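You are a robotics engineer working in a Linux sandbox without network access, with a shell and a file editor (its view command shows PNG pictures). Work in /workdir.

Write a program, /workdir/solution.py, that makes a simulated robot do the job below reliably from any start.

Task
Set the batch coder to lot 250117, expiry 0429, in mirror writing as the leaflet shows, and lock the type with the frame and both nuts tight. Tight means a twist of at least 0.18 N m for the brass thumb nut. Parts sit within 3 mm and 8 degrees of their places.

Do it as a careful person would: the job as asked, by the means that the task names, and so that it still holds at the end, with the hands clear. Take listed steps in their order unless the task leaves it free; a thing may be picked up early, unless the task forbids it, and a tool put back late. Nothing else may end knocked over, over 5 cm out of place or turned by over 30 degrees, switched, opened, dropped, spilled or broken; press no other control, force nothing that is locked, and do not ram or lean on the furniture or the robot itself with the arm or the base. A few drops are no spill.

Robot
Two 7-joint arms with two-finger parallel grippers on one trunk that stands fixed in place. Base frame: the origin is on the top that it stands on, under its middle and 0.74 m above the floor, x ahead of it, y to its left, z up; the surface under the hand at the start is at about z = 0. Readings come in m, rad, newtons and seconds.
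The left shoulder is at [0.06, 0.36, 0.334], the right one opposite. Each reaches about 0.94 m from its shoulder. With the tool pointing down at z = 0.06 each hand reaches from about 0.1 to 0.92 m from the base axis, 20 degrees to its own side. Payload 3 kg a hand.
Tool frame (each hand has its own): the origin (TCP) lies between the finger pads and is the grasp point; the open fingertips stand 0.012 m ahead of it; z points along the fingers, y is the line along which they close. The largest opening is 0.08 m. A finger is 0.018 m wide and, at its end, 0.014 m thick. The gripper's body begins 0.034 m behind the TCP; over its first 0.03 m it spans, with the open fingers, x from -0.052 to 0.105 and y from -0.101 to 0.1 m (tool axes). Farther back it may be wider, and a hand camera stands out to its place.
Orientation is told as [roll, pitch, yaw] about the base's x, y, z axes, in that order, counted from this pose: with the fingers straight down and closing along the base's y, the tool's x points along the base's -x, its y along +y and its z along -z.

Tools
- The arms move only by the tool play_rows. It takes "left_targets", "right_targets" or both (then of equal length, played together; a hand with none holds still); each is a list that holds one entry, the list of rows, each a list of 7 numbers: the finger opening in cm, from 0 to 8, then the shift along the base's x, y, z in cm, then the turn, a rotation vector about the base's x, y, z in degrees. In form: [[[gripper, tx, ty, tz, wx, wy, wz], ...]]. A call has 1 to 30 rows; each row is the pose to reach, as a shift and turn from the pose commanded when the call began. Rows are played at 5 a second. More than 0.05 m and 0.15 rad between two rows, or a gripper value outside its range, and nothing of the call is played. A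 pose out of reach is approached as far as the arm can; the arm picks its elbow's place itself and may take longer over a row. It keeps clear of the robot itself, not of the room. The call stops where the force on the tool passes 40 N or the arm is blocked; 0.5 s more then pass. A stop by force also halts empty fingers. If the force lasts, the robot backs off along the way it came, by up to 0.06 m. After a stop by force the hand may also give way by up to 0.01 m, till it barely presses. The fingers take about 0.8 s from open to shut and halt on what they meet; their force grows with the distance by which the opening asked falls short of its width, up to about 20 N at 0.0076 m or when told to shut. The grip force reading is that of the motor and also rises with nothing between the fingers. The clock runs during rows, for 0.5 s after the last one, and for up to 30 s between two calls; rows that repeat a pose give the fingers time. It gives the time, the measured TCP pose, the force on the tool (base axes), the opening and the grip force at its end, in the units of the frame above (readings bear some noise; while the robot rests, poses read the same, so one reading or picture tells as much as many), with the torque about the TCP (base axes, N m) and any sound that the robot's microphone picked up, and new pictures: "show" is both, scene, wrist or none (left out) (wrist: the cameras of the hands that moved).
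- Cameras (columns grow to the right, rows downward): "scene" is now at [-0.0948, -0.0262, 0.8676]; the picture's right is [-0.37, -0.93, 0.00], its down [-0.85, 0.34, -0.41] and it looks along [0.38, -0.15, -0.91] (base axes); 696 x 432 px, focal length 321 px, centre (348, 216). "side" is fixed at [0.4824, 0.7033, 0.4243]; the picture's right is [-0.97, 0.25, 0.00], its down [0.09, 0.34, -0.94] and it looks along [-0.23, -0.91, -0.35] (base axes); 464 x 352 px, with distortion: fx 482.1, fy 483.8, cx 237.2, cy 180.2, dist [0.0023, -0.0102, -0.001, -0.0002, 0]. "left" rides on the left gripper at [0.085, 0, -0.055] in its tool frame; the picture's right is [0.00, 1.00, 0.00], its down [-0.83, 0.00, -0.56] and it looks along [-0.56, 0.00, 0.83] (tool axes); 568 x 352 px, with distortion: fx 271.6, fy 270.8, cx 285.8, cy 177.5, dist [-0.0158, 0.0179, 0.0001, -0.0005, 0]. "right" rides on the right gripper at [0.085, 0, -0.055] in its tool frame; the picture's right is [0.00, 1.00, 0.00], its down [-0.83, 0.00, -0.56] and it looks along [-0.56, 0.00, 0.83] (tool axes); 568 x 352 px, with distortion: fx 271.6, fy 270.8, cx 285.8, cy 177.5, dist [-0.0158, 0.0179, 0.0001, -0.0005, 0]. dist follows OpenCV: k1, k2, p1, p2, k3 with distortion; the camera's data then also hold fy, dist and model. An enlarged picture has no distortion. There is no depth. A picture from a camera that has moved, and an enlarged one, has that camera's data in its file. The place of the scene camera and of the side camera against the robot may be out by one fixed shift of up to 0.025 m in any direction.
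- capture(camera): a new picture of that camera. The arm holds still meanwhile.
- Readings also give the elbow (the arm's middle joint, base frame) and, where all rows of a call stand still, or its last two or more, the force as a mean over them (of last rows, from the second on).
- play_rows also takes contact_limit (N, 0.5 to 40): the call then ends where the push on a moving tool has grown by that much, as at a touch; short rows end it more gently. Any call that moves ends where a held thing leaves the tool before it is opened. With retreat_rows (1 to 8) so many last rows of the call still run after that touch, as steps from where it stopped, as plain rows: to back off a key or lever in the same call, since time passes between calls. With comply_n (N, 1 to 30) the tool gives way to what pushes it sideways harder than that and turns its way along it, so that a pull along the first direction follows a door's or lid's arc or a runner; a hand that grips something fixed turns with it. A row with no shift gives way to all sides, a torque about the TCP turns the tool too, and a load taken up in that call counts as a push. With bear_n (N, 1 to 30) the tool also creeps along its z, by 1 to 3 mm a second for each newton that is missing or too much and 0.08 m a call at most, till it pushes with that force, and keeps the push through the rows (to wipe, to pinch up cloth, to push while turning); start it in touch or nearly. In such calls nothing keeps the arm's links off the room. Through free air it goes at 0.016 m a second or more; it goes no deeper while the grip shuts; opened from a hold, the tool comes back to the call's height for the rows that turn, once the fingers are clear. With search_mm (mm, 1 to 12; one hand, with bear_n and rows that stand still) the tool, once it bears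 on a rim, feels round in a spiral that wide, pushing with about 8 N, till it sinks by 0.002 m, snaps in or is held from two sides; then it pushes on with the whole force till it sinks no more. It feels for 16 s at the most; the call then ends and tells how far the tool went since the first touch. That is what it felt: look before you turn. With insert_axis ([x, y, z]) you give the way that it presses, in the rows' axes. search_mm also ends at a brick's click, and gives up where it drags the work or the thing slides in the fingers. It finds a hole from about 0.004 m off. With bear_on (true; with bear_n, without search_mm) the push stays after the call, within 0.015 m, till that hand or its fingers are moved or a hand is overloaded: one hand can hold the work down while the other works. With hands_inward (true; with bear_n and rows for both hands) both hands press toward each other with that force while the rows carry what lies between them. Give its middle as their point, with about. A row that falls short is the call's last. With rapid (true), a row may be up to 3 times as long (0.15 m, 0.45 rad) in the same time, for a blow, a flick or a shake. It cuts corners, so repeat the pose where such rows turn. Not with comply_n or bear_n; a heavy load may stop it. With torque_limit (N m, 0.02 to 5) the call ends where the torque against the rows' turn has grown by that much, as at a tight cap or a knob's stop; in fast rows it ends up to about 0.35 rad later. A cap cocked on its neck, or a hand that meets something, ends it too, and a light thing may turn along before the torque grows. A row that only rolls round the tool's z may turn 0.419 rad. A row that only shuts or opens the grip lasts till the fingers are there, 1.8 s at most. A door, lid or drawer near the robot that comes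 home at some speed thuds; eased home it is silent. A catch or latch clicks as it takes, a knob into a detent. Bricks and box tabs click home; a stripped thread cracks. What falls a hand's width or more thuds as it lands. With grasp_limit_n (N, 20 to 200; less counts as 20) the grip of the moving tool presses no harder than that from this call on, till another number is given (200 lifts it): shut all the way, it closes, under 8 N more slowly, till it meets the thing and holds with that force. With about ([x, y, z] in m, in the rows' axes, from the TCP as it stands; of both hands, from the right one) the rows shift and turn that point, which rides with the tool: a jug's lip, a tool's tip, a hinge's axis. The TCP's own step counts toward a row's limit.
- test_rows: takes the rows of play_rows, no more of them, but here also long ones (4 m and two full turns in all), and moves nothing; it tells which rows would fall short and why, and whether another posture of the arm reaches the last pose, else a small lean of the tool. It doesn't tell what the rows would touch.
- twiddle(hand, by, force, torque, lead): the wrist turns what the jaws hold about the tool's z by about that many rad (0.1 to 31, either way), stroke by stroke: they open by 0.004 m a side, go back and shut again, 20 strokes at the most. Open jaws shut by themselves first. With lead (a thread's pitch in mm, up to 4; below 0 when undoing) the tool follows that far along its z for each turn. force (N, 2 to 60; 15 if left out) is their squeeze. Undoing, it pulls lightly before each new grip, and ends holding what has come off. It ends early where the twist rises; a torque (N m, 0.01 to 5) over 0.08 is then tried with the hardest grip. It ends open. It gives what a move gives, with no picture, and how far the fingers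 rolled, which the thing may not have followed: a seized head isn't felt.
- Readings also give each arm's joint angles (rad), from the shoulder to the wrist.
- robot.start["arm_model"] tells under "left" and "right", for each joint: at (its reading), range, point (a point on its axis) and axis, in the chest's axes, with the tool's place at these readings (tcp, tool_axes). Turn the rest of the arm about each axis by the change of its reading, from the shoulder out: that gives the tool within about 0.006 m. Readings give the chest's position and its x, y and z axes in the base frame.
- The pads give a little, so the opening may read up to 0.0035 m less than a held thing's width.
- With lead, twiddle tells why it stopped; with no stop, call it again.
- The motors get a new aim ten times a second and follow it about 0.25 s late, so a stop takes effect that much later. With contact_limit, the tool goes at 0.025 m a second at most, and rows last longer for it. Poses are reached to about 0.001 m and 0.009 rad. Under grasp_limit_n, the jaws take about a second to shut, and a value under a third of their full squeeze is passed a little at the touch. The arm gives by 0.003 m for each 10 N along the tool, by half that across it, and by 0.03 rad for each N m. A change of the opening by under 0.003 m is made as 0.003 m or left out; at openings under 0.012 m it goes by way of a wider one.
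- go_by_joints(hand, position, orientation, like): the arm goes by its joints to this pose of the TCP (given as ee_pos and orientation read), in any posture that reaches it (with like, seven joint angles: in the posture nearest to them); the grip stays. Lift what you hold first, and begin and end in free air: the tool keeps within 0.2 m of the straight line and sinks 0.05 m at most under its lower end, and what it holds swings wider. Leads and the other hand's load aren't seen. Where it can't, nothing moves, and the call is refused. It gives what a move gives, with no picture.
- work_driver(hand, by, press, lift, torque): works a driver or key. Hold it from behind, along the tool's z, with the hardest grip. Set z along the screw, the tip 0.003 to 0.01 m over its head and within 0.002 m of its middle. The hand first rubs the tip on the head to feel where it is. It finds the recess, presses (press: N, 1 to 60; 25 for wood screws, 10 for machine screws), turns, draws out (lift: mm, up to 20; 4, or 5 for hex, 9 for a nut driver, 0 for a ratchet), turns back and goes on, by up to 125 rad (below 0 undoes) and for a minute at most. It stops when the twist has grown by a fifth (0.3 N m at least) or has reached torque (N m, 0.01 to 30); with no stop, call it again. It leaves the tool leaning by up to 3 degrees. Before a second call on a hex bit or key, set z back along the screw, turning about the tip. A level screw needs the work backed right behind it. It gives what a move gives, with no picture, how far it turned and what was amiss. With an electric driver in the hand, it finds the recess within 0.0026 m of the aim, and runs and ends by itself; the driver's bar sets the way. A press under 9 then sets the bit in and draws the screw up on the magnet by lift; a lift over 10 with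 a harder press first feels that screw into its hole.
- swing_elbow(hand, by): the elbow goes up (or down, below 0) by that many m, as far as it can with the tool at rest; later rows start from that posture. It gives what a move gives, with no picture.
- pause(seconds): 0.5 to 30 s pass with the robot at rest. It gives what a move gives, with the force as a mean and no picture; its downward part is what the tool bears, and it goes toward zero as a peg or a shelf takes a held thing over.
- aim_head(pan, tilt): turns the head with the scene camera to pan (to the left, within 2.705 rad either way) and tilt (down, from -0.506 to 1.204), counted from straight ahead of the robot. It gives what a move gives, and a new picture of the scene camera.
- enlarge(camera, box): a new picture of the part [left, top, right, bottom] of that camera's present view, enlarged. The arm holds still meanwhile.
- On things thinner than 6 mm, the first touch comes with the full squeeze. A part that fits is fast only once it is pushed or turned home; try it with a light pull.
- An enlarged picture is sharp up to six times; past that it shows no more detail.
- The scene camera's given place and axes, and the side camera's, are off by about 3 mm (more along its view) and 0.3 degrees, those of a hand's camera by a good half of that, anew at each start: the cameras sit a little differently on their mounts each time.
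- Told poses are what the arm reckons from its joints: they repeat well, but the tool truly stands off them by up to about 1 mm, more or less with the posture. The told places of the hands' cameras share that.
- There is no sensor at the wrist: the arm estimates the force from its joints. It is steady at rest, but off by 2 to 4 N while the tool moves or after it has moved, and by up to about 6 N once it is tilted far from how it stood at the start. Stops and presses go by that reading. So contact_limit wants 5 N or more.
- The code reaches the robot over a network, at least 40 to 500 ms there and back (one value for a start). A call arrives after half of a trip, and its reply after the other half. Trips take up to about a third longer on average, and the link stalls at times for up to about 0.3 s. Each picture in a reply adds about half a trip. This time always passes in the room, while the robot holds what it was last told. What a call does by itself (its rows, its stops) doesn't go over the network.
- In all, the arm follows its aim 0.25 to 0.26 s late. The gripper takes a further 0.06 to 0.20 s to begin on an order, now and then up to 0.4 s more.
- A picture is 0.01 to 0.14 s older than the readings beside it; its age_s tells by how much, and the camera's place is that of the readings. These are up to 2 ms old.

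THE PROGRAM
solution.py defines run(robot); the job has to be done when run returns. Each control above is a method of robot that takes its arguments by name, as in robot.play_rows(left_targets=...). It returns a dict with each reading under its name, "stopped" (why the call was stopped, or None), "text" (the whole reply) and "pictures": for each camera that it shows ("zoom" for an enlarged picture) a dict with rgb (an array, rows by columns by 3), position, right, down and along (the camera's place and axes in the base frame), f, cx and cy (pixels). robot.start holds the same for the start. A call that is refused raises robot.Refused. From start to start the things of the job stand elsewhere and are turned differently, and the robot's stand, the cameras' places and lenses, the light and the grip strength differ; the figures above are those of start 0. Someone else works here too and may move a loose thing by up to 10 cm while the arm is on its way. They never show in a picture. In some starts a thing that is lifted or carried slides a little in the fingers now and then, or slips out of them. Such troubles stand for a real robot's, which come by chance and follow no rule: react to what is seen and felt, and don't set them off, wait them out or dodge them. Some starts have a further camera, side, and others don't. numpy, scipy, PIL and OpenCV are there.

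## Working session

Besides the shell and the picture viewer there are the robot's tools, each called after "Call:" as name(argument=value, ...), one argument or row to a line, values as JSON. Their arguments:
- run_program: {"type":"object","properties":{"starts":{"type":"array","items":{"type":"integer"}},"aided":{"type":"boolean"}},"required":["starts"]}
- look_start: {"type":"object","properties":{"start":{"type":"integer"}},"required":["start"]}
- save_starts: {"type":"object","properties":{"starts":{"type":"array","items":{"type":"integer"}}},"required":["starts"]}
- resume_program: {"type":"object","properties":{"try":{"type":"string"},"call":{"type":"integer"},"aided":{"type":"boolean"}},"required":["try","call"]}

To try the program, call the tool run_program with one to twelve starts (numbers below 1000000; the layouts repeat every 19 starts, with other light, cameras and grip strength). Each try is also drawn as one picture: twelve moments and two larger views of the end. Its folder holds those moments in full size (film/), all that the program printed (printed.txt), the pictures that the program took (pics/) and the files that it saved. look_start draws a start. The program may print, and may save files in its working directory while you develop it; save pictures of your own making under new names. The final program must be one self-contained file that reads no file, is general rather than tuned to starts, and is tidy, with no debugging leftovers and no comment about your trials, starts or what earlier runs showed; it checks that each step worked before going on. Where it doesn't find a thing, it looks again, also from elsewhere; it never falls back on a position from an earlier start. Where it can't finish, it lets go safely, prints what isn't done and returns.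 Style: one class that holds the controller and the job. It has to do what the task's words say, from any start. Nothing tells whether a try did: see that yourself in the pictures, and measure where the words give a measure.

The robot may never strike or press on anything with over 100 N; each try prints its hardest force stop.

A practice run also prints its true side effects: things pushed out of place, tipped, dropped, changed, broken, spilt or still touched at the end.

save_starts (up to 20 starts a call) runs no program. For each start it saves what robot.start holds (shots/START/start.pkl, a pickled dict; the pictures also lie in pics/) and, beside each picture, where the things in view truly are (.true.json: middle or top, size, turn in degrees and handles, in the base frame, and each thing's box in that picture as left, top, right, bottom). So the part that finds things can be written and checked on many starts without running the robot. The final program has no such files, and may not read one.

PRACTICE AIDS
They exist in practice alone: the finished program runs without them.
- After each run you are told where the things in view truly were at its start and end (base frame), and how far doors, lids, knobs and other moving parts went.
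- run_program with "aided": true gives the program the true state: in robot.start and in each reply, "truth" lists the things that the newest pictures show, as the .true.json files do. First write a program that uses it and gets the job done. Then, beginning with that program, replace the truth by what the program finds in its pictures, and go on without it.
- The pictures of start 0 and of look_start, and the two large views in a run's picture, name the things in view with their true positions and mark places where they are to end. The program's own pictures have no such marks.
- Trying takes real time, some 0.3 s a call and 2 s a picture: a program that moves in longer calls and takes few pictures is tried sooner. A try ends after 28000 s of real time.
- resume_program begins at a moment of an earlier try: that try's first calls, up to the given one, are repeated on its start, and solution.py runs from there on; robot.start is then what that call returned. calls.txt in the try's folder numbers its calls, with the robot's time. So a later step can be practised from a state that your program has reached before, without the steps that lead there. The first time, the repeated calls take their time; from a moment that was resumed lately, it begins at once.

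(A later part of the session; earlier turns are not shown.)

```bash
cd /workdir && sed -n 340,680p src/f_job.py
```

```text
        if thing:
            centre = middle(thing.part, thing.pose)
            self.things = [other for other in self.things if length(middle(other.part, other.pose) - centre) > 11]
            self.things.append(thing)
        return thing

    def find(self, part, figure=None):
        """The loose thing to go for: one that is known to be right, else a type that has not been read."""
        for stops in ([], SURVEY, FURTHER_SURVEY):
            if stops:
                self.survey(stops)
            options = [thing for thing in self.things if thing.part is part and (
                thing.figure == figure or thing.figure is None and (thing.stance != "upright" or thing.looks < 2))]
            if options:
                return min(options, key=lambda thing: (thing.figure != figure, thing.stance != "upright", -thing.score))
        raise RuntimeError("none is to be seen")

    def stand_over(self, point, yaw, opening):
        """Take the empty hand to where its camera has a close view of a point."""
        self.opening = opening
        poses = (hand_pose(point + above * Z, yaw + off) @ at(x=behind)
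                 for above, behind in ((70, 0), (110, 0), (110, 50), (150, 120))
                 for off in (0, 45, -45, 90, -90, 135, -135, 180))
        self.travel(pose for pose in poses if can_stand(self.arm, pose, opening, self.obstacles()))

    def inspect(self, thing, grasp):
        """Look at a thing from close by. Gives what is there now, or None."""
        self.use(grasp.arm)
        centre = middle(thing.part, thing.pose)
        yaw = heading(-thing.pose[:3, 2]) if "side" in thing.stance else yaw_of(grasp.pose)
        self.stand_over(centre, yaw, grasp.opening)
        if thing is self.frame:
            return self.inspect_frame()
        seen = self.identify(centre)
        self.scan()
        if seen and seen.stance == thing.stance:
            seen.looks = thing.looks + 1
            seen.figure = seen.figure or (thing.figure if "side" in seen.stance else None)
        return seen

    def inspect_frame(self):
        pose, share = fit([self.look()], FRAME, self.frame.pose, [4, 4, 2, 2, 2, 2], (5, 3, 2, 1, 0.6),
                          self.holder_boxes() + self.loose_boxes(1))
        if share < 0.5:
            raise RuntimeError("the frame is not where it was")
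        self.frame.pose = pose
        self.scan()
        return self.frame

    def look_at_work(self, points):
        """Measure where the holder stands, and how the held thing sits in the fingers."""
        part = self.held.thing.part
        own = [corners(solid) for solid in posed(self.pose() @ self.held.pose, part.boxes, 4)]
        view = self.look(np.vstack([carry(self.holder, points), *own]))
        pose, share = refit_held(view, part, view.hand_pose @ self.held.pose, self.fitted_boxes(TYPE))
        if share < 0.3:
            raise RuntimeError("it does not show in the fingers as it should")
        self.held.pose = inverse(view.hand_pose) @ pose
        pose, share = fit([view], holder_with(self.fitted), self.holder, [2, 2, 0.5, 0.2, 0.2, 0.7],
                          (3, 2, 1.2, 0.7, 0.5), posed(pose, part.boxes, 1.5))
        if share < 0.3:
            raise RuntimeError("the holder is not where it was")
        self.holder = level(pose, pose[2, 3])

    # ------------------------------------------------------------ picking up and putting down

    def choose_grasp(self, thing, goals):
        for grasp in ranked_grasps(thing, goals, self.obstacles(but=thing), (self.arm, self.other)):
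            if grasp.arm is not self.arm or self.rows_reach([raised(grasp.pose, LOW_WAY), grasp.pose], True):
                return grasp
            self.arm.barred.append((grasp.pose, 3))
        self.arm.barred, self.other.barred = [], []
        raise RuntimeError("there is no room to take hold of it")

    def take(self, part, figure, seats):
        """Pick up a thing so that it can be fitted, after standing it up or moving it if need be.

        seats are the poses on the holder that it may have. Gives the one to go for.
        """
        for _ in range(16):
            goals = [self.holder @ seat for seat in seats]
            thing = self.frame if part is FRAME else self.find(part, figure)
            seen = self.inspect(thing, self.choose_grasp(thing, goals))
            if not seen or seen.part is not part or length(middle(part, seen.pose) - middle(part, thing.pose)) > 25:
                continue
            if seen.figure != figure and (seen.figure or seen.stance == "upright"):
                continue
            grasp = self.choose_grasp(seen, goals)
            if grasp.arm is not self.arm or not self.pick(seen, grasp):
                continue
            if grasp.use == "fit" and self.width() < grasp.width + 0.8:
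                return inverse(self.holder) @ grasp.goal
            self.put_down(goals, grasp.use == "tilt")
        raise RuntimeError("it could not be brought into a good hold")

    def pick(self, thing, grasp):
        """Take hold of a thing and lift it. Gives whether that worked; a grasp that failed is not tried again."""
        self.opening = grasp.opening
        if not self.go(at(z=35) @ grasp.pose):
            return False
        if self.rows_reach(steps(self.aim, grasp.pose, stride=12)) and self.feel(grasp.pose) < 2.5:
            self.grip(0)
        if self.opening or not grasp.width - 3.5 < self.width() < grasp.span + 1:
            self.grip(grasp.opening)
            self.move(raised(self.aim, grasp.pose[2, 3] + 35))
            self.arm.barred.append((grasp.pose, 9))
            return False
        self.held = Record(thing=thing, pose=grasp.held, width=min(self.width(), grasp.width))
        self.things = [other for other in self.things if other is not thing]
        if thing is self.frame:
            thing.pose = None
        self.move(at(z=35) @ self.aim)
        return True

    def put_down(self, goals=(), tilt=False):
        """Set the held thing on a free part of the board; with goals, where it can be taken in a better way."""
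        held, pitch = self.held, upright_pitch(inverse(self.aim))
        if tilt:
            pitch = LOWEST_PITCH if held.thing.stance == "on its head" else max(LOWEST_PITCH, upright_pitch(held.pose))
        landings = itertools.islice(itertools.chain(self.landings(pitch, goals), self.landings(pitch, ())), 8)
        pose, thing = first_of((landing for landing in landings if self.go(at(z=20) @ landing[0])),
                               "there is no room to put it down")
        if self.feel(at(z=-0.7) @ pose, 7) > 8:
            raise RuntimeError("it met something on the way down")
        self.release(min(80, held.width + 12), 45)
        if thing.part is FRAME:
            self.frame = thing
        else:
            self.things.append(thing)

    def landings(self, pitch, goals):
        """The hand's poses in which the held thing would rest on the board, each with the thing as it would stand."""
        part, held, obstacles = self.held.thing.part, self.held.pose, self.obstacles()
        standing = [solid for solid in obstacles if top_of(solid) > BOARD_HIGH + 1]
        spots = carry(self.board, lattice(120, 300, 15).reshape(-1, 3))
        room = np.min([distance(spots, solid) for solid in standing], 0)
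        cost = length(spots - [400, 150 * self.arm.side, 0]) / 100 - np.minimum(room, 50) / 10
        for spot in spots[np.argsort(cost)][:150:3]:
            for yaw in sorted(range(0, 360, 30), key=lambda yaw: abs(twist(self.arm, hand_pose(spot, yaw)) + 45)):
                landed = resting(part, hand_pose(spot, yaw, pitch) @ held, spot, BOARD_HIGH)
                pose, flat = landed @ inverse(held), resting(part, settled(landed), spot, BOARD_HIGH)
                if (effort(self.arm, pose) > 2.5 or clearance(posed(landed, part.boxes), standing) < 8
                        or not can_stand(self.arm, pose, self.held.width + 12, obstacles, 2, BOARD_HIGH)):
                    continue
                thing = Record(**{**vars(self.held.thing), "pose": flat, "stance": stance_of(part, flat),
                                  "ground": BOARD_HIGH, "looks": 0})
                if not goals or any(ranked_grasps(thing, goals, obstacles, (self.arm, self.other), limit=3)):
                    yield pose, thing

    def release(self, opening, rise):
        self.held = None
        self.grip(opening)
        self.move(at(z=rise) @ self.aim)

    # ------------------------------------------------------------ fitting

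    def hand_for(self, pose):
        """The hand's pose that gives the held thing this pose on the holder."""
        return self.holder @ pose @ inverse(self.held.pose)

    def height_over(self, seat):
        return (inverse(self.holder @ seat) @ self.pose() @ self.held.pose)[2, 3]

    def bring(self, seat, high, low, points):
        """Bring the held thing over its seat, and look at it from two heights."""
        self.travel([self.hand_for(at(z=high) @ seat)])
        self.look_at_work(TOP_CORNERS)
        self.move(self.hand_for(at(z=low + 12) @ seat))
        if self.feel(self.hand_for(at(z=low) @ seat)) > 3:
            raise RuntimeError("it met something over the holder")
        self.look_at_work(points)

    def set_type(self, pocket):
        seats = [pocket.pose @ turn(Z, flip) for flip in ((0, 180) if pocket.figure == "0" else (0,))]
        seat = self.take(TYPE, pocket.figure, seats)
        around = carry(pocket.pose, corners(box((-25, 25), (-20, 20), (POCKET_DEEP, POCKET_DEEP))))
        self.bring(seat, 45, 13, around)
        for count in range(4):
            if abs((inverse(seat) @ inverse(self.holder) @ self.hand_for(seat) @ at(z=PAD))[0, 3]) > 2:
                raise RuntimeError("it has slid in the fingers, which would meet its neighbours")
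            self.move(self.hand_for(at(*self.chance.normal(0, 0.3 * count, 2), POCKET_DEEP + 1.5) @ seat))
            self.play([self.aim] * 3, bear_n=8, search_mm=3, insert_axis=[0, 0, -1])
            if self.height_over(seat) < 1.5:
                break
            self.move(at(z=14 - self.height_over(seat)) @ self.aim)
            self.look_at_work(around)
        else:
            raise RuntimeError("it does not go into its pocket")
        self.release(self.width() + 3.5, 30)
        view = self.look(carry(self.holder @ seat, corners(box((-14, 14), (-14, 14), (15, 30)))))
        figure, match, pose = read_figure(view, self.holder @ seat, 2.0)
        if match < 0.55 or figure != pocket.figure or figure != "0" and pose[:3, 1] @ self.holder[:3, 1] < 0:
            raise RuntimeError("its figure does not show in the pocket")
        self.fitted.append((TYPE, pocket.pose))

    def set_frame(self):
        seat = at(z=FRAME_SEAT)
        if not self.frame_is_home():
            self.take(FRAME, None, [seat])
            if not any(self.lower_frame(seat) for _ in range(5)):
                raise RuntimeError("it does not go over the types and the studs")
            self.release(FRAME_WIDE + 8, 30)
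            self.frame.pose = self.holder @ seat
            if not self.frame_is_home():
                raise RuntimeError("it does not lie flat on the holder")
        self.frame.pose = None
        self.fitted.append((FRAME, seat))

    def frame_is_home(self):
        """Whether the frame, if it is on the holder at all, shows lying flat in its place."""
        home = self.holder @ at(z=FRAME_SEAT)
        if length(place(self.frame.pose) - place(home)) > 12:
            return False
        self.stand_over(place(home), yaw_of(self.aim), FRAME_WIDE + 8)
        pose, share = fit([self.look()], FRAME, home, [2, 2, 5, 4, 4, 1], (5, 3, 2, 1, 0.6),
                          self.fitted_boxes(TYPE) + posed(self.holder, STUDS, 1))
        return share > 0.5 and (np.abs(six(inverse(home) @ pose)) < [2.5, 2.5, 3.5, 2.5, 1.5, 2]).all()

    def lower_frame(self, seat):
        """Measure from beside the holder, which the frame would hide, and coax it down. Gives whether it went."""
        sides = (self.hand_for(at(y=y * np.sign(self.holder[0, 1]), z=35) @ seat) for y in (75, -75))
        self.travel(pose for pose in sides if can_stand(self.arm, pose, FRAME_WIDE, self.obstacles()))
        self.look_at_work(TOP_CORNERS)
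        for height in (35, 20):
            self.move(self.hand_for(at(z=height) @ seat))
        for span in (0, 1.1, 1.4, 1.7, 1.4, 2.0):
            if span:
                self.wiggle(self.hand_for(at(z=self.height_over(seat) - 1.6) @ seat), span)
            self.feel(at(z=3.5 - self.height_over(seat)) @ self.aim, 6)
            if self.height_over(seat) < 5.5:
                return True
        self.move(at(z=35 - self.height_over(seat)) @ self.aim)
        return False

    def wiggle(self, pressed, span):
        """Circle round a pose in which the hand presses lightly."""
        angles = np.linspace(0, 6 * np.pi, 18) + self.chance.uniform(0, 2 * np.pi)
        circle = [at(radius * np.cos(angle), radius * np.sin(angle)) @ pressed @ turn(Z, 0.5 * np.sin(1.7 * angle))
                  for angle, radius in zip(angles, span * np.linspace(1.2, 0.4, 18))]
        self.play([pressed, *circle, pressed])

    def set_nut(self, stud):
        seat = at(*stud + NUT_SEAT * Z)
        if not any(part is NUT and length(place(pose) - place(seat)) < 1 for part, pose in self.fitted):
            self.start_nut(stud)
            self.fitted.append((NUT, seat))
        self.screw_nut(stud)
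        self.stand_over(place(self.holder), yaw_of(self.aim), NUT_OPENING)
        self.locate_holder([self.look()])

    def stroke_ways(self, stud):
        """For each arm and each way round: a cost, the arm, and the yaws on the holder between which it turns a nut."""
        for arm, flip in itertools.product((self.arm, self.other), (0, 180)):
            yaws = np.add((80, -8) if stud[0] < 0 else (8, -80), flip)  # so the fingers pass the types
            poses = [self.holder @ hand_pose(stud + NUT_SEAT * Z, yaw) for yaw in np.linspace(*yaws, 5)]
            if can_reach(arm, *poses):
                yield max(effort(arm, pose) for pose in poses) + 0.8 * (arm is not self.arm), arm, yaws

    def start_nut(self, stud):
        """Slide a nut over the tip of a stud."""
        self.take(NUT, None, [at(*stud + NUT_SEAT * Z) @ turn(Z, yaw) for yaw in range(0, 360, 30)])
        yaws = [yaws[0] for _, arm, yaws in sorted(self.stroke_ways(stud), key=lambda way: way[0]) if arm is self.arm]
        yaw = (yaws + [-self.arm.side * 45 - heading(self.holder[:3, 0])])[0]
        self.held.pose = self.held.pose @ turn(Z, -yaw_of(FINGERS_DOWN @ self.held.pose))
        on_tip = at(*stud + (STUD_HIGH + NUT_HIGH) * Z) @ turn(Z, yaw)
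        around = stud + corners(box((-40, 40), (-45, 45), (0, 0)))
        self.bring(on_tip, 30, 4, around)
        for count in range(4):
            self.move(self.hand_for(at(*self.chance.normal(0, 0.3 * count, 2), 1.5) @ on_tip))
            self.play([self.aim] * 3, bear_n=6, search_mm=2.5, insert_axis=[0, 0, -1])
            if -8 < self.height_over(on_tip) < -2.5:
                break
            self.move(at(z=5 - self.height_over(on_tip)) @ self.aim)
            self.look_at_work(around)
        else:
            raise RuntimeError("it does not go onto its stud")
        self.release(NUT_OPENING, 0)

    def look_at_nut(self, nut):
        view = self.look(carry(nut, corners(box((-22, 22), (-22, 22), (-14, 2)))))
        pose, share = fit([view], NUT, nut, [1.5, 1.5, 2, 0.2, 0.2, 0.1], (3, 2, 1.2, 0.7, 0.5),
                          alike=self.fitted_boxes(TYPE))
        if share < 0.3:
            raise RuntimeError("the nut does not show on its stud")
        return at(*place(pose)) @ turn(Z, heading(self.holder[:3, 0]))

    def screw_nut(self, stud):
        """Turn a nut down, stroke by stroke, till it sits on the frame and keeps standing the twist asked for."""
        _, arm, (first, last) = first_of(sorted(self.stroke_ways(stud), key=lambda way: way[0]), "it is out of reach")
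        nut, grasp = self.holder @ at(*stud + (NUT_SEAT + 4) * Z), hand_pose([0, 0, PAD - 1], first)
        if arm is not self.arm or length(six(inverse(nut @ grasp) @ self.aim)) > 10:
            self.move(raised(self.aim, LOW_WAY))
            self.use(arm)
            self.opening = NUT_OPENING
            self.travel([at(z=20) @ nut @ grasp])
            nut = self.look_at_nut(nut)
            if self.feel(nut @ grasp) > 2.5:
                raise RuntimeError("the fingers met something beside the nut")
        start, twists = place(nut), [0.0] * 3
        for count in range(26):
            nut = self.look_at_nut(nut)
            back = np.clip((start - place(nut))[:2] / 2, -1, 1)  # the strokes tend to walk the loose holder away
            self.move(at(*back) @ nut @ grasp)
            height = nut[2, 3] - HOLDER_TOP - NUT_SEAT
            if height > 0.9 and count < 10:
                self.spin(first - last)
                continue
            twists = twists[1:] + [self.tighten(first - last)]
            if height < 2.5 and np.mean(twists) > 1.1 * TIGHT and min(twists[1:]) > TIGHT:
                return self.move(at(z=40) @ self.aim)
        raise RuntimeError(f"it stands {height:.1f} mm over its seat, at a twist of {np.mean(twists):.2f} N m")

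    def spin(self, angle):
        """Three quick strokes: grip, turn, open and go back."""
        arc = [self.aim @ turn(Z, part) for part in np.linspace(0, angle, 5)]
        self.turn_nut((arc + arc[::-1]) * 3, ([0] * 5 + [self.opening] * 5) * 3)

    def tighten(self, angle):
        """One slow stroke; on a tight nut the pads slip. Gives by how much the torque falls as the fingers open."""
        arc = [self.aim @ turn(Z, part) for part in np.linspace(0, angle, 9)]
        held = self.turn_nut(arc + arc[-1:] * 3, [0] * 12)
        free = self.turn_nut(arc[-1:] * 3, [self.opening] * 3)
        self.turn_nut(arc[::-2], [self.opening] * 5)
        return held - free

    def turn_nut(self, poses, openings):
        """Gives the torque about the vertical at the end of the rows."""
        if stopped := self.play(poses, openings, torque_limit=0.7):
            raise RuntimeError(stopped)
        return self.readings[f"{self.arm.hand}_ft_torque"][2]


def run(robot):
    BatchCoder(robot).run()
```

```bash
cd /workdir && cat src/c_fit.py src/d_find.py
```

```text
# ---------------------------------------------------------------- pictures and fitting

def lens_of(picture):
    """The pose, focal lengths and centre of the camera that took a picture."""
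    return Record(pose=pose_of(picture["position"], [picture[key] for key in ("right", "down", "along")]),
                  focal=np.array([picture["f"], picture.get("fy", picture["f"])]),
                  centre=np.array([picture["cx"], picture["cy"]]) - 0.5, size=np.array(picture["rgb"].shape[1::-1]))


def project(view, points):
    local = carry(inverse(view.pose), points)
    return local[..., :2] / np.maximum(local[..., 2:], 1.0) * view.focal + view.centre


def sight(view, pixels):
    """The directions in which a view's pixels look."""
    plane = (np.asarray(pixels, float) - view.centre) / view.focal
    return np.concatenate([plane, np.ones_like(plane[..., :1])], -1) @ view.pose[:3, :3].T


def on_level(view, pixels, height):
    ways = sight(view, pixels)
    return place(view.pose) + ways * (height - view.pose[2, 3]) / np.minimum(ways[..., 2:], -1e-3)


def in_picture(view, pixels, margin=2):
    return ((pixels > margin) & (pixels < view.size - 1 - margin)).all(-1)


def sample(image, pixels):
    pixels = pixels.astype(np.float32)
    return cv2.remap(image, pixels[..., 0], pixels[..., 1], cv2.INTER_LINEAR, borderMode=cv2.BORDER_REPLICATE)


def visible_edges(view, part, pose, blockers=(), alike=()):
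    """The edge points that a view should show, the way across each, and the colour that falls off that way."""
    eye = carry(inverse(pose), place(view.pose))
    point, along, first, second, colour = part.edges.swapaxes(0, 1)
    to_eye = eye - point
    faces = (to_eye * first).sum(1) > 0, (to_eye * second).sum(1) > 0
    across = unit(np.cross(along, to_eye))
    outward = np.where(part.is_rim[:, None], second, first + second)
    across *= np.sign((across * outward).sum(1))[:, None]
    point = point + across * part.rounding
    shown = np.where(part.is_rim, faces[0], faces[0] != faces[1]) & ~hidden(eye, point, part.covers)
    if part.rounding:
        shown &= ~hidden(eye, point + across * (0.45 * part.rounding + 0.3), part.boxes, reach=9)
    point, across = carry(pose, point), across @ pose[:3, :3].T
    shown &= in_picture(view, project(view, point), 4)
    shown[shown] = ~hidden(place(view.pose), point[shown], [*view.blockers, *blockers])
    shown[shown] = ~hidden(place(view.pose), point[shown], alike, reach=2)
    return point[shown], across[shown], colour[shown]


def find_edges(view, point, across, colour, reach):
    """How far off each edge point the picture's edge lies, how clear it is, and the size of a pixel there."""
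    pixel = carry(inverse(view.pose), point)[:, 2] / view.focal[0]
    step = np.maximum(reach / 10, 0.35 * pixel)
    offsets = np.arange(-12, 13) * step[:, None]
    profile = sample(view.smooth, project(view, point[:, None] + offsets[..., None] * across[:, None]))
    profile = np.einsum("nkc,nc->nk", profile, colour)
    fall = profile[:, :-4] + profile[:, 1:-3] - profile[:, 3:-1] - profile[:, 4:]
    best = (fall * (1 - 0.5 * np.linspace(-1, 1, 21) ** 2))[:, 1:-1].argmax(1) + 1
    before, peak, after = (fall[np.arange(len(best)), best + k] for k in (-1, 0, 1))
    between = np.clip(0.5 * (after - before) / np.maximum(2 * peak - before - after, 1e-3), -1, 1)
    return (best - 10 + between) * step, np.clip((peak - 3) / 14, 0, 1), pixel


def fit(views, part, guess, spread, reaches=(2.5, 1.5, 0.8, 0.5, 0.4), blockers=(), alike=()):
    """Move a part till its edges lie on those in the views.

    spread tells how far the guess may be off along and about the part's own axes. Edges are left out
    where they lie behind a blocker, or before or behind a box that is alike in colour.
    Gives the pose and the share of its edges that were found.
    """
    pose, spread, share = guess, np.array(spread, float), 0.0
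    for reach in reaches:
        found = []
        for view in views:
            point, across, colour = visible_edges(view, part, pose, blockers, alike)
            if len(point):
                lever = np.radians(np.cross(point - place(pose), across))
                rates = np.hstack([across @ pose[:3, :3], lever @ pose[:3, :3]])
                found.append((rates, *find_edges(view, point, across, colour, reach)))
        if sum(len(item[0]) for item in found) < 12:
            return guess, 0.0
        rates, offsets, clarity, pixel = (np.concatenate(column) for column in zip(*found))
        gone = six(inverse(guess) @ pose)
        change, scale = np.zeros(6), np.maximum(0.7 * pixel, reach / 5)
        for widen in (4, 2, 1, 1, 1):
            weights = clarity / (1 + ((offsets - rates @ change) / (scale * widen)) ** 2) ** 2 / (1.5 * scale) ** 2
            change = np.linalg.solve(rates.T @ (rates * weights[:, None]) + np.diag(spread ** -2),
                                     rates.T @ (weights * offsets) - gone / spread ** 2)
        pose = pose @ from_six(change)
        share = np.mean((clarity > 0.2) & (np.abs(offsets - rates @ change) < np.maximum(1.2 * pixel, 0.2)))
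    return pose, share


# ---------------------------------------------------------------- finding the large parts

def lattice(half_x, half_y, cell):
    """Points of the plane z = 0, as rows along y and columns along x."""
    x, y = np.meshgrid(*(np.arange(-int(half / cell), int(half / cell) + 1) * cell for half in (half_x, half_y)))
    return np.dstack([x, y, 0 * x])


def search(views, part, plane, yaws, reach, cell=2.5):
    """The poses in a plane, within reach of its origin, where a part's rims best match the views' edges."""
    rims = part.edges[part.is_rim]
    span = int(length(rims[:, 0]).max() / cell) + 2
    points, grain = lattice(reach[0] + span * cell, reach[1] + span * cell, cell), 0
    for view in views:
        pixels = project(view, carry(plane, points))
        flat = cv2.GaussianBlur(sample(view.smooth, pixels), (0, 0), 0.6)
        slopes = ((cv2.Sobel(flat, -1, 1, 0) + 1j * cv2.Sobel(flat, -1, 0, 1)) ** 2).sum(-1)
        grain = grain + slopes / (np.abs(slopes) + 90 ** 2) * in_picture(view, pixels, 4)
    found = []
    for yaw in yaws:
        spots, ways = np.rint(carry(turn(Z, yaw), rims[:, 0]) / cell).astype(int), carry(turn(Z, yaw), rims[:, 3])
        pattern = np.zeros((2 * span + 1, 2 * span + 1), complex)
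        np.add.at(pattern, (spots[:, 1] + span, spots[:, 0] + span), (ways[:, 0] + 1j * ways[:, 1]) ** 2)
        score = sum(cv2.matchTemplate(np.float32(piece(grain)), np.float32(piece(pattern)), cv2.TM_CCORR)
                    for piece in (np.real, np.imag))
        _, best, _, (column, row) = cv2.minMaxLoc(score)
        found.append((best, plane @ at(*points[row + span, column + span]) @ turn(Z, yaw)))
    return [pose for _, pose in sorted(found, key=lambda item: -item[0])]


def locate(views, part, plane, yaws, reach, spread, flips=(0,), blockers=()):
    """Search for a part and fit the best matches. Gives the pose and the share of its edges that were found."""
    guesses = [pose @ turn(Z, flip) for pose in search(views, part, plane, yaws, reach)[:3] for flip in flips]
    fits = [fit(views, part, guess, spread, (6, 4, 3, 2, 1.5), blockers) for guess in guesses]
    return max(fits, key=lambda item: item[1])


def locate_leaflet(views, board):
    """The leaflet stands behind the board: try it at places along it."""
    fits = [fit(views, LEAFLET, board @ at(LEAFLET_BEHIND, y, -BOARD_HIGH - RIM_HIGH), [4, 6, 0.2, 0.1, 0.3, 1],
                (8, 5, 3, 2)) for y in range(-130, 131, 10)]
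    return max(fits, key=lambda item: item[1] * sum(len(visible_edges(view, LEAFLET, item[0])[0]) for view in views))[0]


def refit_held(view, part, guess, alike):
    """Fit a thing that is held along its y. It may have slid or swung between the pads."""
    def fit_from(start, swing):
        return fit([view], part, start, [2, 0.7, 2, 0.3, swing, 0.1 if part is NUT else 0.5],
                   (3, 2, 1.2, 0.7, 0.5, 0.4), alike=alike if part is not FRAME else ())

    def best_of(angles, swing):
        fits = [fit_from(guess, swing)]
        if fits[0][1] < 0.75:
            fits += [fit_from(guess @ at(x, 0, z) @ turn(Y, angle), swing)
                     for x, z, angle in itertools.product((0, -4, 4), (0, -4, -8), angles)]
        return max(fits, key=lambda item: item[1])

    free = best_of((0, -12, 12), 4)
    if part is FRAME:
        return free
    level_fit = best_of((0,), 0.02)  # a small thing's swing is hard to tell, so it must fit clearly better
    return free if free[1] > level_fit[1] + 0.2 else level_fit


# ---------------------------------------------------------------- finding and reading types and nuts

GLYPH_CELL, PATCH_CELL = 0.25, 0.6
STANCES = {"upright": (TYPE, np.eye(4), 180), "on its wide side": (TYPE, turn(Y, 90), 360),
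           "on its narrow side": (TYPE, turn(X, 98), 360), "on its head": (TYPE, turn(X, 180), 180),
           "nut": (NUT, np.eye(4), 1)}


def draw_figure(strokes):
    points = lattice(5.25, 7.5, GLYPH_CELL)
    image = np.zeros(points.shape[:2], np.float32)
    for stroke in strokes:
        spots = np.rint((np.array(stroke) - points[0, 0, :2]) / GLYPH_CELL * 16).astype(np.int32)
        cv2.polylines(image, [spots], False, 1.0, 8, cv2.LINE_8, 4)
    return cv2.GaussianBlur(image, (0, 0), 2)


FIGURES = {figure: draw_figure(strokes) for figure, strokes in STROKES.items()}


def read_figure(view, pose, slack=0.75):
    """The figure on a type, how well it matches, and the type's pose with y toward the figure's top."""
    face = carry(pose, lattice(5.25 + slack, 7.5 + slack, GLYPH_CELL) + (TYPE_HIGH + 0.6) * Z)
    ink = cv2.GaussianBlur(-sample(view.smooth[..., 0], project(view, face)), (0, 0), 1)
    match, figure, flip = max((cv2.matchTemplate(image, pattern, cv2.TM_CCOEFF_NORMED).max(), figure, flip)
                              for figure, pattern in FIGURES.items()
                              for flip, image in ((0, ink), (180, ink[::-1, ::-1].copy())))
    return figure, match, pose @ turn(Z, flip)


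def faces(view, pose):
    """Whether a type's figure shows in a view."""
    top = carry(pose, TYPE_HIGH * Z)
    return unit(place(view.pose) - top) @ pose[:3, 2] > 0.35 and in_picture(view, project(view, top), 8)


def chroma(view):
    return (view.smooth @ WARM) / (view.smooth.sum(-1) + 30)


def warmth(view):
    """From 0 to 1, how far each pixel has the colour of wood or brass, or the glare of brass."""
    red, green, blue = view.smooth.transpose(2, 0, 1)
    glare = (np.minimum(red, green) > max(225, 1.35 * np.median(green))) & (red > blue + 12)
    return np.clip((chroma(view) - view.tint - 0.07) / 0.08 + 3 * glare, 0, 1).astype(np.float32)


def middle(part, pose):
    return carry(pose, 0.5 * TYPE_HIGH * Z if part is TYPE else -0.5 * NUT_HIGH * Z if part is NUT else 0 * Z)


def lowest(part, pose):
    return min(corners(solid)[:, 2].min() for solid in posed(pose, part.boxes))


def resting(part, pose, point, height):
    """The pose shifted so that the part stands over the point, on a surface of that height."""
    shift = np.subtract(point[:2], middle(part, pose)[:2])
    return at(*shift, height - lowest(part, pose)) @ pose


def stance_of(part, pose):
    if part is not TYPE:
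        return "nut" if part is NUT else "frame"
    axis = np.abs(pose[2, :3]).argmax()
    return ("on its wide side", "on its narrow side", "upright" if pose[2, 2] > 0 else "on its head")[axis]


def warm_spots(view, known):
    """The places of warm patches in a wide view that none of the known boxes accounts for."""
    mask = cv2.morphologyEx(np.uint8(warmth(view) > 0.5), cv2.MORPH_CLOSE, np.ones((3, 3)))
    points = on_level(view, np.stack([columns, rows], -1), 0.0)
    mask[rows, columns] = ~hidden(place(view.pose), points, [*view.blockers, *known])
    _, _, stats, centres = cv2.connectedComponentsWithStats(cv2.morphologyEx(mask, cv2.MORPH_OPEN, np.ones((3, 3))))
    points = on_level(view, centres[1:], BOARD_HIGH + 10)
    areas = stats[1:, cv2.CC_STAT_AREA] * (carry(inverse(view.pose), points)[:, 2] / view.focal[0]) ** 2
    return list(points[(areas > 90) & (areas < 5000)])


def patch_of(view, point, known):
    """A small picture round a point: 1 where it is warm, -1 where it is not, 0 where that tells nothing."""
    points = point + lattice(42, 42, PATCH_CELL) @ view.pose[:3, :3].T
    pixels = project(view, points)
    warm = cv2.morphologyEx(sample(warmth(view), pixels), cv2.MORPH_CLOSE, cv2.getStructuringElement(2, (7, 7)))
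    image, eye = (2 * warm - 1) * in_picture(view, pixels, 0), place(view.pose)
    image[hidden(eye, points.reshape(-1, 3), view.blockers).reshape(image.shape)] = 0
    image[hidden(eye, points.reshape(-1, 3), known, reach=2).reshape(image.shape) & (image > 0)] = 0
    return Record(view=view, image=np.float32(image), origin=pixels[0, 0], step=pixels[1, 1] - pixels[0, 0])


def silhouette(patch, part, pose):
    image = np.zeros_like(patch.image)
    for solid in posed(pose, part.boxes):
        spots = (project(patch.view, corners(solid)) - patch.origin) / patch.step
        cv2.fillConvexPoly(image, cv2.convexHull(np.rint(spots * 16).astype(np.int32)), 1.0, cv2.LINE_8, 4)
    return cv2.erode(image, np.ones((2, 2)))


def overlap(patch, part, pose):
    """From 0 to 1, how well a part's silhouette covers the warm patch that it lies on."""
    inside = silhouette(patch, part, pose) > 0
    near = cv2.dilate(np.uint8(inside), np.ones((15, 15))) > 0
    both = np.maximum(patch.image[inside], 0).sum()
    return both / (np.abs(patch.image[inside]).sum() + np.maximum(patch.image[near & ~inside], 0).sum() + 20)


def footings(view, pixel, above, supports):
    """Where the middle of a thing seen at a pixel may be, and the height of what it then stands on."""
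    for solid in supports:
        height = top_of(solid)
        point = on_level(view, pixel, height + above)
        if distance(point - above * Z, solid) < 2:
            yield point, height
            if height < BOARD_HIGH + 1:
                return


def recognise(view, point, supports, known):
    """Which type or nut a view shows near a point, and how it lies; None if there is none.

    supports are the boxes that it may stand on, the highest first; known are those of all else that is warm.
    """
    patch, shift, found = patch_of(view, point, known), 26, []
    for stance, (part, tilt, period) in STANCES.items():
        matches = []
        for yaw in range(0, period, 10):
            pose = turn(Z, yaw) @ tilt
            pose = at(*point - middle(part, pose)) @ pose
            pattern = silhouette(patch, part, pose)[shift:-shift, shift:-shift]
            _, best, _, spot = cv2.minMaxLoc(cv2.matchTemplate(patch.image, pattern, cv2.TM_CCORR))
            matches.append((best, yaw, pose, project(view, point) + np.subtract(spot, shift) * patch.step))
        matches.sort(key=lambda match: -match[0])
        others = [match for match in matches if abs(wrap((match[1] - matches[0][1]) * 360 / period)) > 50]
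        for _, _, pose, pixel in matches[:1] + others[:1]:
            for spot, height in footings(view, pixel, point[2] - lowest(part, pose), supports):
                found.append(examine(patch, part, stance, resting(part, pose, spot, height), height, known))
    best = max(found, key=lambda thing: thing.score, default=None)
    return best if best and best.score > 0.95 else None


def examine(patch, part, stance, guess, ground, known):
    """Fit one guess at a loose thing, read its figure, and score it."""
    upward = np.abs(guess[2, :3]) > 0.7
    spread = np.r_[np.where(upward, 1.0, 4), np.where(upward, 0.1 if part is NUT else 10, 2)]
    pose, share = fit([patch.view], part, guess, spread, (3, 2, 1.2, 0.8, 0.5), known)
    score, figure = 0.5 * share + overlap(patch, part, pose) - 0.1 * (stance == "on its head"), None
    if part is TYPE and faces(patch.view, pose):
        figure, match, pose = read_figure(patch.view, pose)
        score, figure = score + 0.6 * (match - 0.6), figure if match > 0.7 else None
    return Record(part=part, stance=stance, pose=pose, ground=ground, figure=figure, score=score, looks=0)


def has_gone(view, thing, blockers):
    """Whether a view shows the place of a type or nut, and shows it empty."""
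    centre = middle(thing.part, thing.pose)
    points = centre + lattice(6, 6, 3).reshape(-1, 3)
    pixels = project(view, points)
    if not in_picture(view, pixels, 10).all() or hidden(place(view.pose), points, [*view.blockers, *blockers]).any():
        return False
    return sample(warmth(view), pixels[None]).mean() < 0.15
```

```bash
cd /workdir && cat build.py dev_tail.py x2.py st.sh /tmp/ed.py; cat /tmp/t_order.py; cat devlib.py
```

```text
import sys,glob,re
src=''.join(open(f).read() for f in sorted(glob.glob('/workdir/src/*.py')))
a=sys.argv[1:]
if a[:1]==['final']: out=src
else:
    cfg={k:(int(v) if v.isdigit() else v) for k,v in (x.split('=') for x in a)}
    out=src+open('/workdir/dev_tail.py').read().replace('__CFG__',repr(cfg))
    if 'extra' in cfg: out+=open('/workdir/'+cfg['extra']).read()
    if 'run' in cfg: print([l for l in open('/workdir/runs/%s/log.txt'%cfg['run']) if l.startswith('==== step %d '%cfg['step'])])
compile(out,'solution.py','exec'); open('/workdir/solution.py','w').write(out); print(len(src.split('\n')),'lines')


# ================================================================ DEV
import pickle, time, os, sys, traceback
np.set_printoptions(precision=2, suppress=True, linewidth=200)
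DEV = Record(out=None, calls=0, depth=0, views=[], step=0, cfg=__CFG__, truth=[], joints=[])
PARTS = dict(TYPE=TYPE, NUT=NUT, FRAME=FRAME, TRAYS=TRAYS, LEAFLET=LEAFLET)
def pname(p): return ([k for k, v in PARTS.items() if v is p] + ['HOLDER'])[0]
def log(*a): print(' ' * DEV.depth + ' '.join(str(x) for x in a), file=DEV.out)
def fmt(x):
    if isinstance(x, np.ndarray) and x.shape == (4, 4):
        if x[2, 2] < -0.3: return 'H%s y%.1f p%.1f' % (place(x).round(1), wrap(yaw_of(x)), np.degrees(np.arctan2(x[2, 0], -x[2, 2])))
        return 'P%s y%.1f l%.1f' % (place(x).round(1), heading(x[:3, 0]), lean(x))
    if isinstance(x, np.ndarray): return str(x.round(1)) if x.size < 7 else 'arr'
    if isinstance(x, Record):
        d = vars(x)
        if 'stance' in d: return '<%s %s %s g%g s%.2f>' % (x.stance, x.figure, '-' if x.pose is None else '%s y%.0f z%.0f l%.0f' % (middle(x.part, x.pose).round(1), heading(x.pose[:3, 0]), heading(x.pose[:3, 2]), lean(x.pose)), x.ground, d.get('score', 0))
        if 'use' in d: return '<%s %s %s o%.0f c%.1f>' % (x.use, d['arm'].hand if 'arm' in d else '', fmt(x.pose), x.opening, x.cost)
        if 'boxes' in d: return pname(x)
        if 'hand' in d: return x.hand
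        if 'smooth' in d: return 'view%d' % x.n
        return 'rec'
    if isinstance(x, (list, tuple)): return '[%s]' % ','.join(map(fmt, x)) if len(x) < 3 else '[..]'
    if isinstance(x, float): return '%.2f' % x
    return getattr(x, '__name__', None) or str(x)
class Spy:
    def __init__(s, r): s.r = r; s.start = r.start; s.Refused = r.Refused
    def __getattr__(s, name):
        def call(**kw):
            try: res = getattr(s.r, name)(**kw)
            except s.r.Refused as e:
                log('.refused', name, str(e)[:150]); raise
            DEV.calls += 1
            if res.get('truth'): DEV.truth = res['truth']
            if name in ('play_rows', 'go_by_joints', 'swing_elbow'):
                h = DEV.job.arm.hand; rows = kw.get(h + '_targets', [[]])[0]
                extra = [l[:150] for l in res['text'].split('\n') if not l.startswith(('t:', 'left_', 'right_', 'chest', 'head', 'stopped in', 'truth', 'left joints allow', 'right joints allow', 'hardest press', 'stops so far', 'the left tool went', 'the right tool went'))]
                log('.%d' % DEV.calls, res['t'], h[0], len(rows) if rows else 'HOP', ' '.join('%s=%s' % (k[:6], v) for k, v in kw.items() if not isinstance(v, list)), np.array(res[h + '_ee_pos']) * 1000, np.degrees(res[h + '_orientation']).round(1), 'F', res[h + '_ft_force'], 'Tz', round(res[h + '_ft_torque'][2], 3), 'w', round(res[h + '_width'] * 1000, 1), res[h + '_grasp_force'], 'q3 %.1f q7 %.0f' % (res[h + '_joint angles'][2], np.degrees(res[h + '_joint angles'][6])), 'UNSOUND%.0f' % lw if (lw := leeway(DEV.job.arm, np.array(res[h + '_joint angles']))) < 0 else '', (res['stopped'] or '')[10:110], extra or '')
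            if 'left_joint angles' in res: DEV.joints.append((DEV.calls, name, DEV.job.arm.hand, {k: v for k, v in res.items() if k.startswith(('left_', 'right_'))}, kw))
            if name == 'test_rows' and res['text'] != 'every row is in reach': log('.test', res['text'][28:230].replace('the arm would meet','').replace('reaches the last pose',''))
            return res
        return call
def traced(name):
    inner = getattr(BatchCoder, name)
    def outer(self, *a, **k):
        if name == 'go':
            r = inner(self, *a, **k)
            if not r: log('!go failed', *map(fmt, a))
            return r
        log('>', name, *map(fmt, a)); DEV.depth += 1
        try: r = inner(self, *a, **k)
        except Exception as e:
            log('!', repr(e)[:200]); raise
        finally: DEV.depth -= 1
        if r is not None: log('<', name, fmt(r))
        return r
    setattr(BatchCoder, name, outer)
for _n in 'go find_bench calibrate survey identify find inspect choose_grasp pick put_down release look_at_work look_at_nut tighten wiggle frame_is_home lower_frame recover start_nut screw_nut locate_frame locate_holder height_over look_over'.split():
    if hasattr(BatchCoder, _n): traced(_n)
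_look = BatchCoder.look
def look_(self, points=None):
    v = _look(self, points); v.n = DEV.calls; v.fits = []
    DEV.views.append(Record(**{k: x for k, x in vars(v).items() if k != 'smooth'})); DEV.views[-1].truth = DEV.truth
    return v
BatchCoder.look = look_
_fit = fit
def fit(views, part, guess, *a, **k):
    pose, share = _fit(views, part, guess, *a, **k)
    if len(views) == 1 and sys._getframe(1).f_code.co_name not in ('examine', '<listcomp>', '<genexpr>', 'fit_from'):
        log('fit', views[0].n, pname(part), fmt(pose), 'moved', six(inverse(guess) @ pose), 'share %.2f' % share); views[0].fits.append((pname(part), pose))
    return pose, share
_refit = refit_held
def refit_held(view, part, guess, alike):
    pose, share = _refit(view, part, guess, alike)
    log('held', view.n, pname(part), fmt(pose), 'moved', six(inverse(guess) @ pose), 'share %.2f' % share); view.fits.append((pname(part), pose))
    return pose, share
_read = read_figure
def read_figure(view, pose, *a):
    r = _read(view, pose, *a)
    if a: log('read', view.n, r[0], '%.2f' % r[1], 'flip' if r[2][:3, 1] @ pose[:3, 1] < 0 else '')
    return r
class P(pickle.Pickler):
    def persistent_id(s, o): return next((k for k, v in PARTS.items() if v is o), None)
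class U(pickle.Unpickler):
    def persistent_load(s, k): return PARTS[k]
_attempt = BatchCoder.attempt
def attempt_(self, name, step, *a):
    DEV.step += 1; cfg = DEV.cfg
    if DEV.step < cfg.get('step', 0): return True
    if DEV.step == cfg.get('step'):
        DEV.calls, state = U(open('/workdir/runs/%s/state%02d.pkl' % (cfg['run'], DEV.step), 'rb')).load()
        vars(self).update(state); self.readings = self.robot.start if 'left_ee_pos' in self.robot.start else state['readings']
    if DEV.step > cfg.get('last', 99): return True
    P(open('state%02d.pkl' % DEV.step, 'wb')).dump((DEV.calls, {k: ({a: b for a, b in v.items() if a != 'pictures'} if k == 'readings' else v) for k, v in vars(self).items() if k != 'robot'}))
    log('==== step', DEV.step, name, 'after call', DEV.calls, 'cpu %.0f' % time.process_time(), time.strftime('%T'))
    r = _attempt(self, name, step, *a)
    if DEV.step == 1 and self.frame:
        log('holder', fmt(self.holder), 'board', fmt(self.board), 'leaflet', fmt(self.leaflet), 'frame', fmt(self.frame), [six(a.camera.error) for a in (self.arm, self.other)])
        for t in self.things: log('  have', fmt(t))
    return r
BatchCoder.attempt = attempt_
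def run(robot):
    DEV.out = open('log.txt', 'w', buffering=1)
    if 'step' in DEV.cfg:
        DEV.job = BatchCoder.__new__(BatchCoder); DEV.job.robot = Spy(robot)
    else: DEV.job = BatchCoder(Spy(robot))
    try: DEV.job.run()
    except Exception: log(traceback.format_exc()); print(traceback.format_exc()[-900:])
    finally: pickle.dump(DEV.views, open('views.pkl', 'wb')); pickle.dump(DEV.joints, open('joints.pkl', 'wb'))
WORDS='zero one two three four five six seven eight nine'.split()
def run_(self):
    self.attempt('bench',self.find_bench)
    T={(t['name'],tuple(np.round(t['centre'],2))):t for tr in [self.robot.start.get('truth',[])]+[v.truth for v in DEV.views] for t in tr}
    odd=[(str(WORDS.index(t['name'].split()[1])),np.array(t['centre'])*1000) for t in T.values() if 'figure' in t['name'] and (abs(t['centre'][2]-0.021)>.002 or np.hypot(t['centre'][0]-.06,abs(t['centre'][1])-.36)<.168)]
    odd=sorted((o for o in odd if o[0] not in '38'),key=lambda o:-np.hypot(o[1][0]-60,abs(o[1][1])-360))
    log('odd',odd); free=list(POCKETS)
    for f,c in odd:
        hid=[t for t in self.things if t.figure==f and length((middle(t.part,t.pose)-c)[:2])>15]
        for t in hid: t.figure='3'
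        p=[p for p in free if p.figure==f][0]; free=[q for q in free if q is not p]
        self.attempt('type '+f,self.set_type,p)
        for t in hid: t.figure=f
    self.attempt('clear',self.clear_hands)
BatchCoder.run=run_
#!/bin/bash
# st.sh run step [lines] [width]
awk -v a="==== step $2 " -v b="==== step $(($2+1)) " 'index($0,a)==1{f=1} index($0,b)==1{f=0} f' /workdir/runs/$1/log.txt | grep -v "^ *> \(find\|choose_grasp\|height_over\|identify\|inspect\|look_at\)\|^ *< inspect" | sed 's/  */ /g; s/\[ /[/g' | cut -c1-${4:-200} | sed -n "${3:-1,60}p"
def sub(f,a,b,n=1):
    f='/workdir/src/'+{'a':'a_geometry','b':'b_shapes','c':'c_fit','d':'d_find','e':'e_plan','f':'f_job'}[f]+'.py' if len(f)==1 else f
    s=open(f).read(); assert s.count(a)>=1,(f,a)
    if n==1: assert s.count(a)==1,(f,a,s.count(a))
    open(f,'w').write(s.replace(a,b))
import sys; A=sys.argv[1:]; sys.argv=sys.argv[:1]
exec(open('/tmp/t_plan.py').read().split("if __name__")[0])
rng=np.random.default_rng(int(A[0])) if A and A[0]!='-' else None
for s in (map(int,A[1:]) if A[1:] else range(19)):
  job=layout(s,rng); out=[]
  for k,fig in enumerate(list(LOT+EXPIRY)+[None,None]):
    c=[t for t in job.things if t.figure==fig]
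    if not c: out.append('no %s'%fig); continue
    t=min(c,key=lambda t:t.stance!='upright')
    goals=[job.holder@POCKETS[k].pose] if t.part is TYPE else [job.holder@at(69,0,17)@turn(Z,y) for y in range(0,360,30)]
    G=[];seen=set()
    for g in ranked_grasps(t,goals,job.obstacles(but=t),list(job.arms.values())):
        key=(g.arm.hand,round(upright_pitch(inverse(g.pose))),round(yaw_of(g.pose)/45))
        if key in seen: continue
        seen.add(key); G.append(g)
        if G[0].cost<9 or len(G)>3: break
    if not G or G[0].cost>=9 or G[0].margin<1: out.append('\n    %s %s (%d,%d) top%d: '%(fig,t.stance,*middle(t.part,t.pose)[:2],heading(t.pose[:3,2]))+'; '.join('%s %s y%d p%d c%.1f m%d w%d f%d'%(g.use,g.arm.hand[0],yaw_of(g.pose)%360,round(upright_pitch(inverse(g.pose))),g.cost,g.margin,g.width,clearance(posed(g.pose,PALM),FEET)) for g in G))
    job.things=[o for o in job.things if o is not t]
  print(s,*out)
import sys, pickle, json, glob
_src=''.join(open(f).read() for f in sorted(glob.glob('/workdir/src/*.py')))
exec(compile(_src,'lib','exec'))
np.set_printoptions(precision=2,suppress=True,linewidth=170)
PARTS = dict(TYPE=TYPE, NUT=NUT, FRAME=FRAME, TRAYS=TRAYS, LEAFLET=LEAFLET)
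def mkview(p,corr=np.eye(4),blockers=()):
    v=lens_of(p); v.told=v.pose; v.pose=v.pose@corr; v.rgb=p['rgb']; v.smooth=cv2.GaussianBlur(np.float32(p['rgb']),(0,0),0.7); v.blockers=list(blockers); return v
def draw(view,items,blockers=(),scale=1):
    im=cv2.resize(np.ascontiguousarray(view.rgb[:,:,::-1]),None,fx=scale,fy=scale,interpolation=cv2.INTER_CUBIC)
    for part,pose in items:
        pt,_,_=visible_edges(view,part,pose,blockers)
        for u in project(view,pt): cv2.circle(im,tuple(int(round(x*16)) for x in (u+.5)*scale-.5),12,(0,0,255) if part is not TYPE else (0,255,0),-1,cv2.LINE_AA,4)
    return np.ascontiguousarray(im[::-1,::-1])
def truth_pose(t,z): return at(t['centre'][0]*1000,t['centre'][1]*1000,z)@turn(Z,t['yaw'])
class U(pickle.Unpickler):
    def persistent_load(s, k): return PARTS[k]
def run_dir(n): return glob.glob('/workdir/runs/%s*'%n)[0]
def load_view(run,n):
    d=run_dir(run); v=[v for v in pickle.load(open(d+'/views.pkl','rb')) if v.n==n][0]
    allv=[x.n for x in pickle.load(open(d+'/views.pkl','rb'))]
    f=sorted(glob.glob(d+'/pics/*zoom.png'))[allv.index(n)]
    v.rgb=cv2.imread(f)[:,:,::-1].copy(); v.smooth=cv2.GaussianBlur(np.float32(v.rgb),(0,0),0.7); return v
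```

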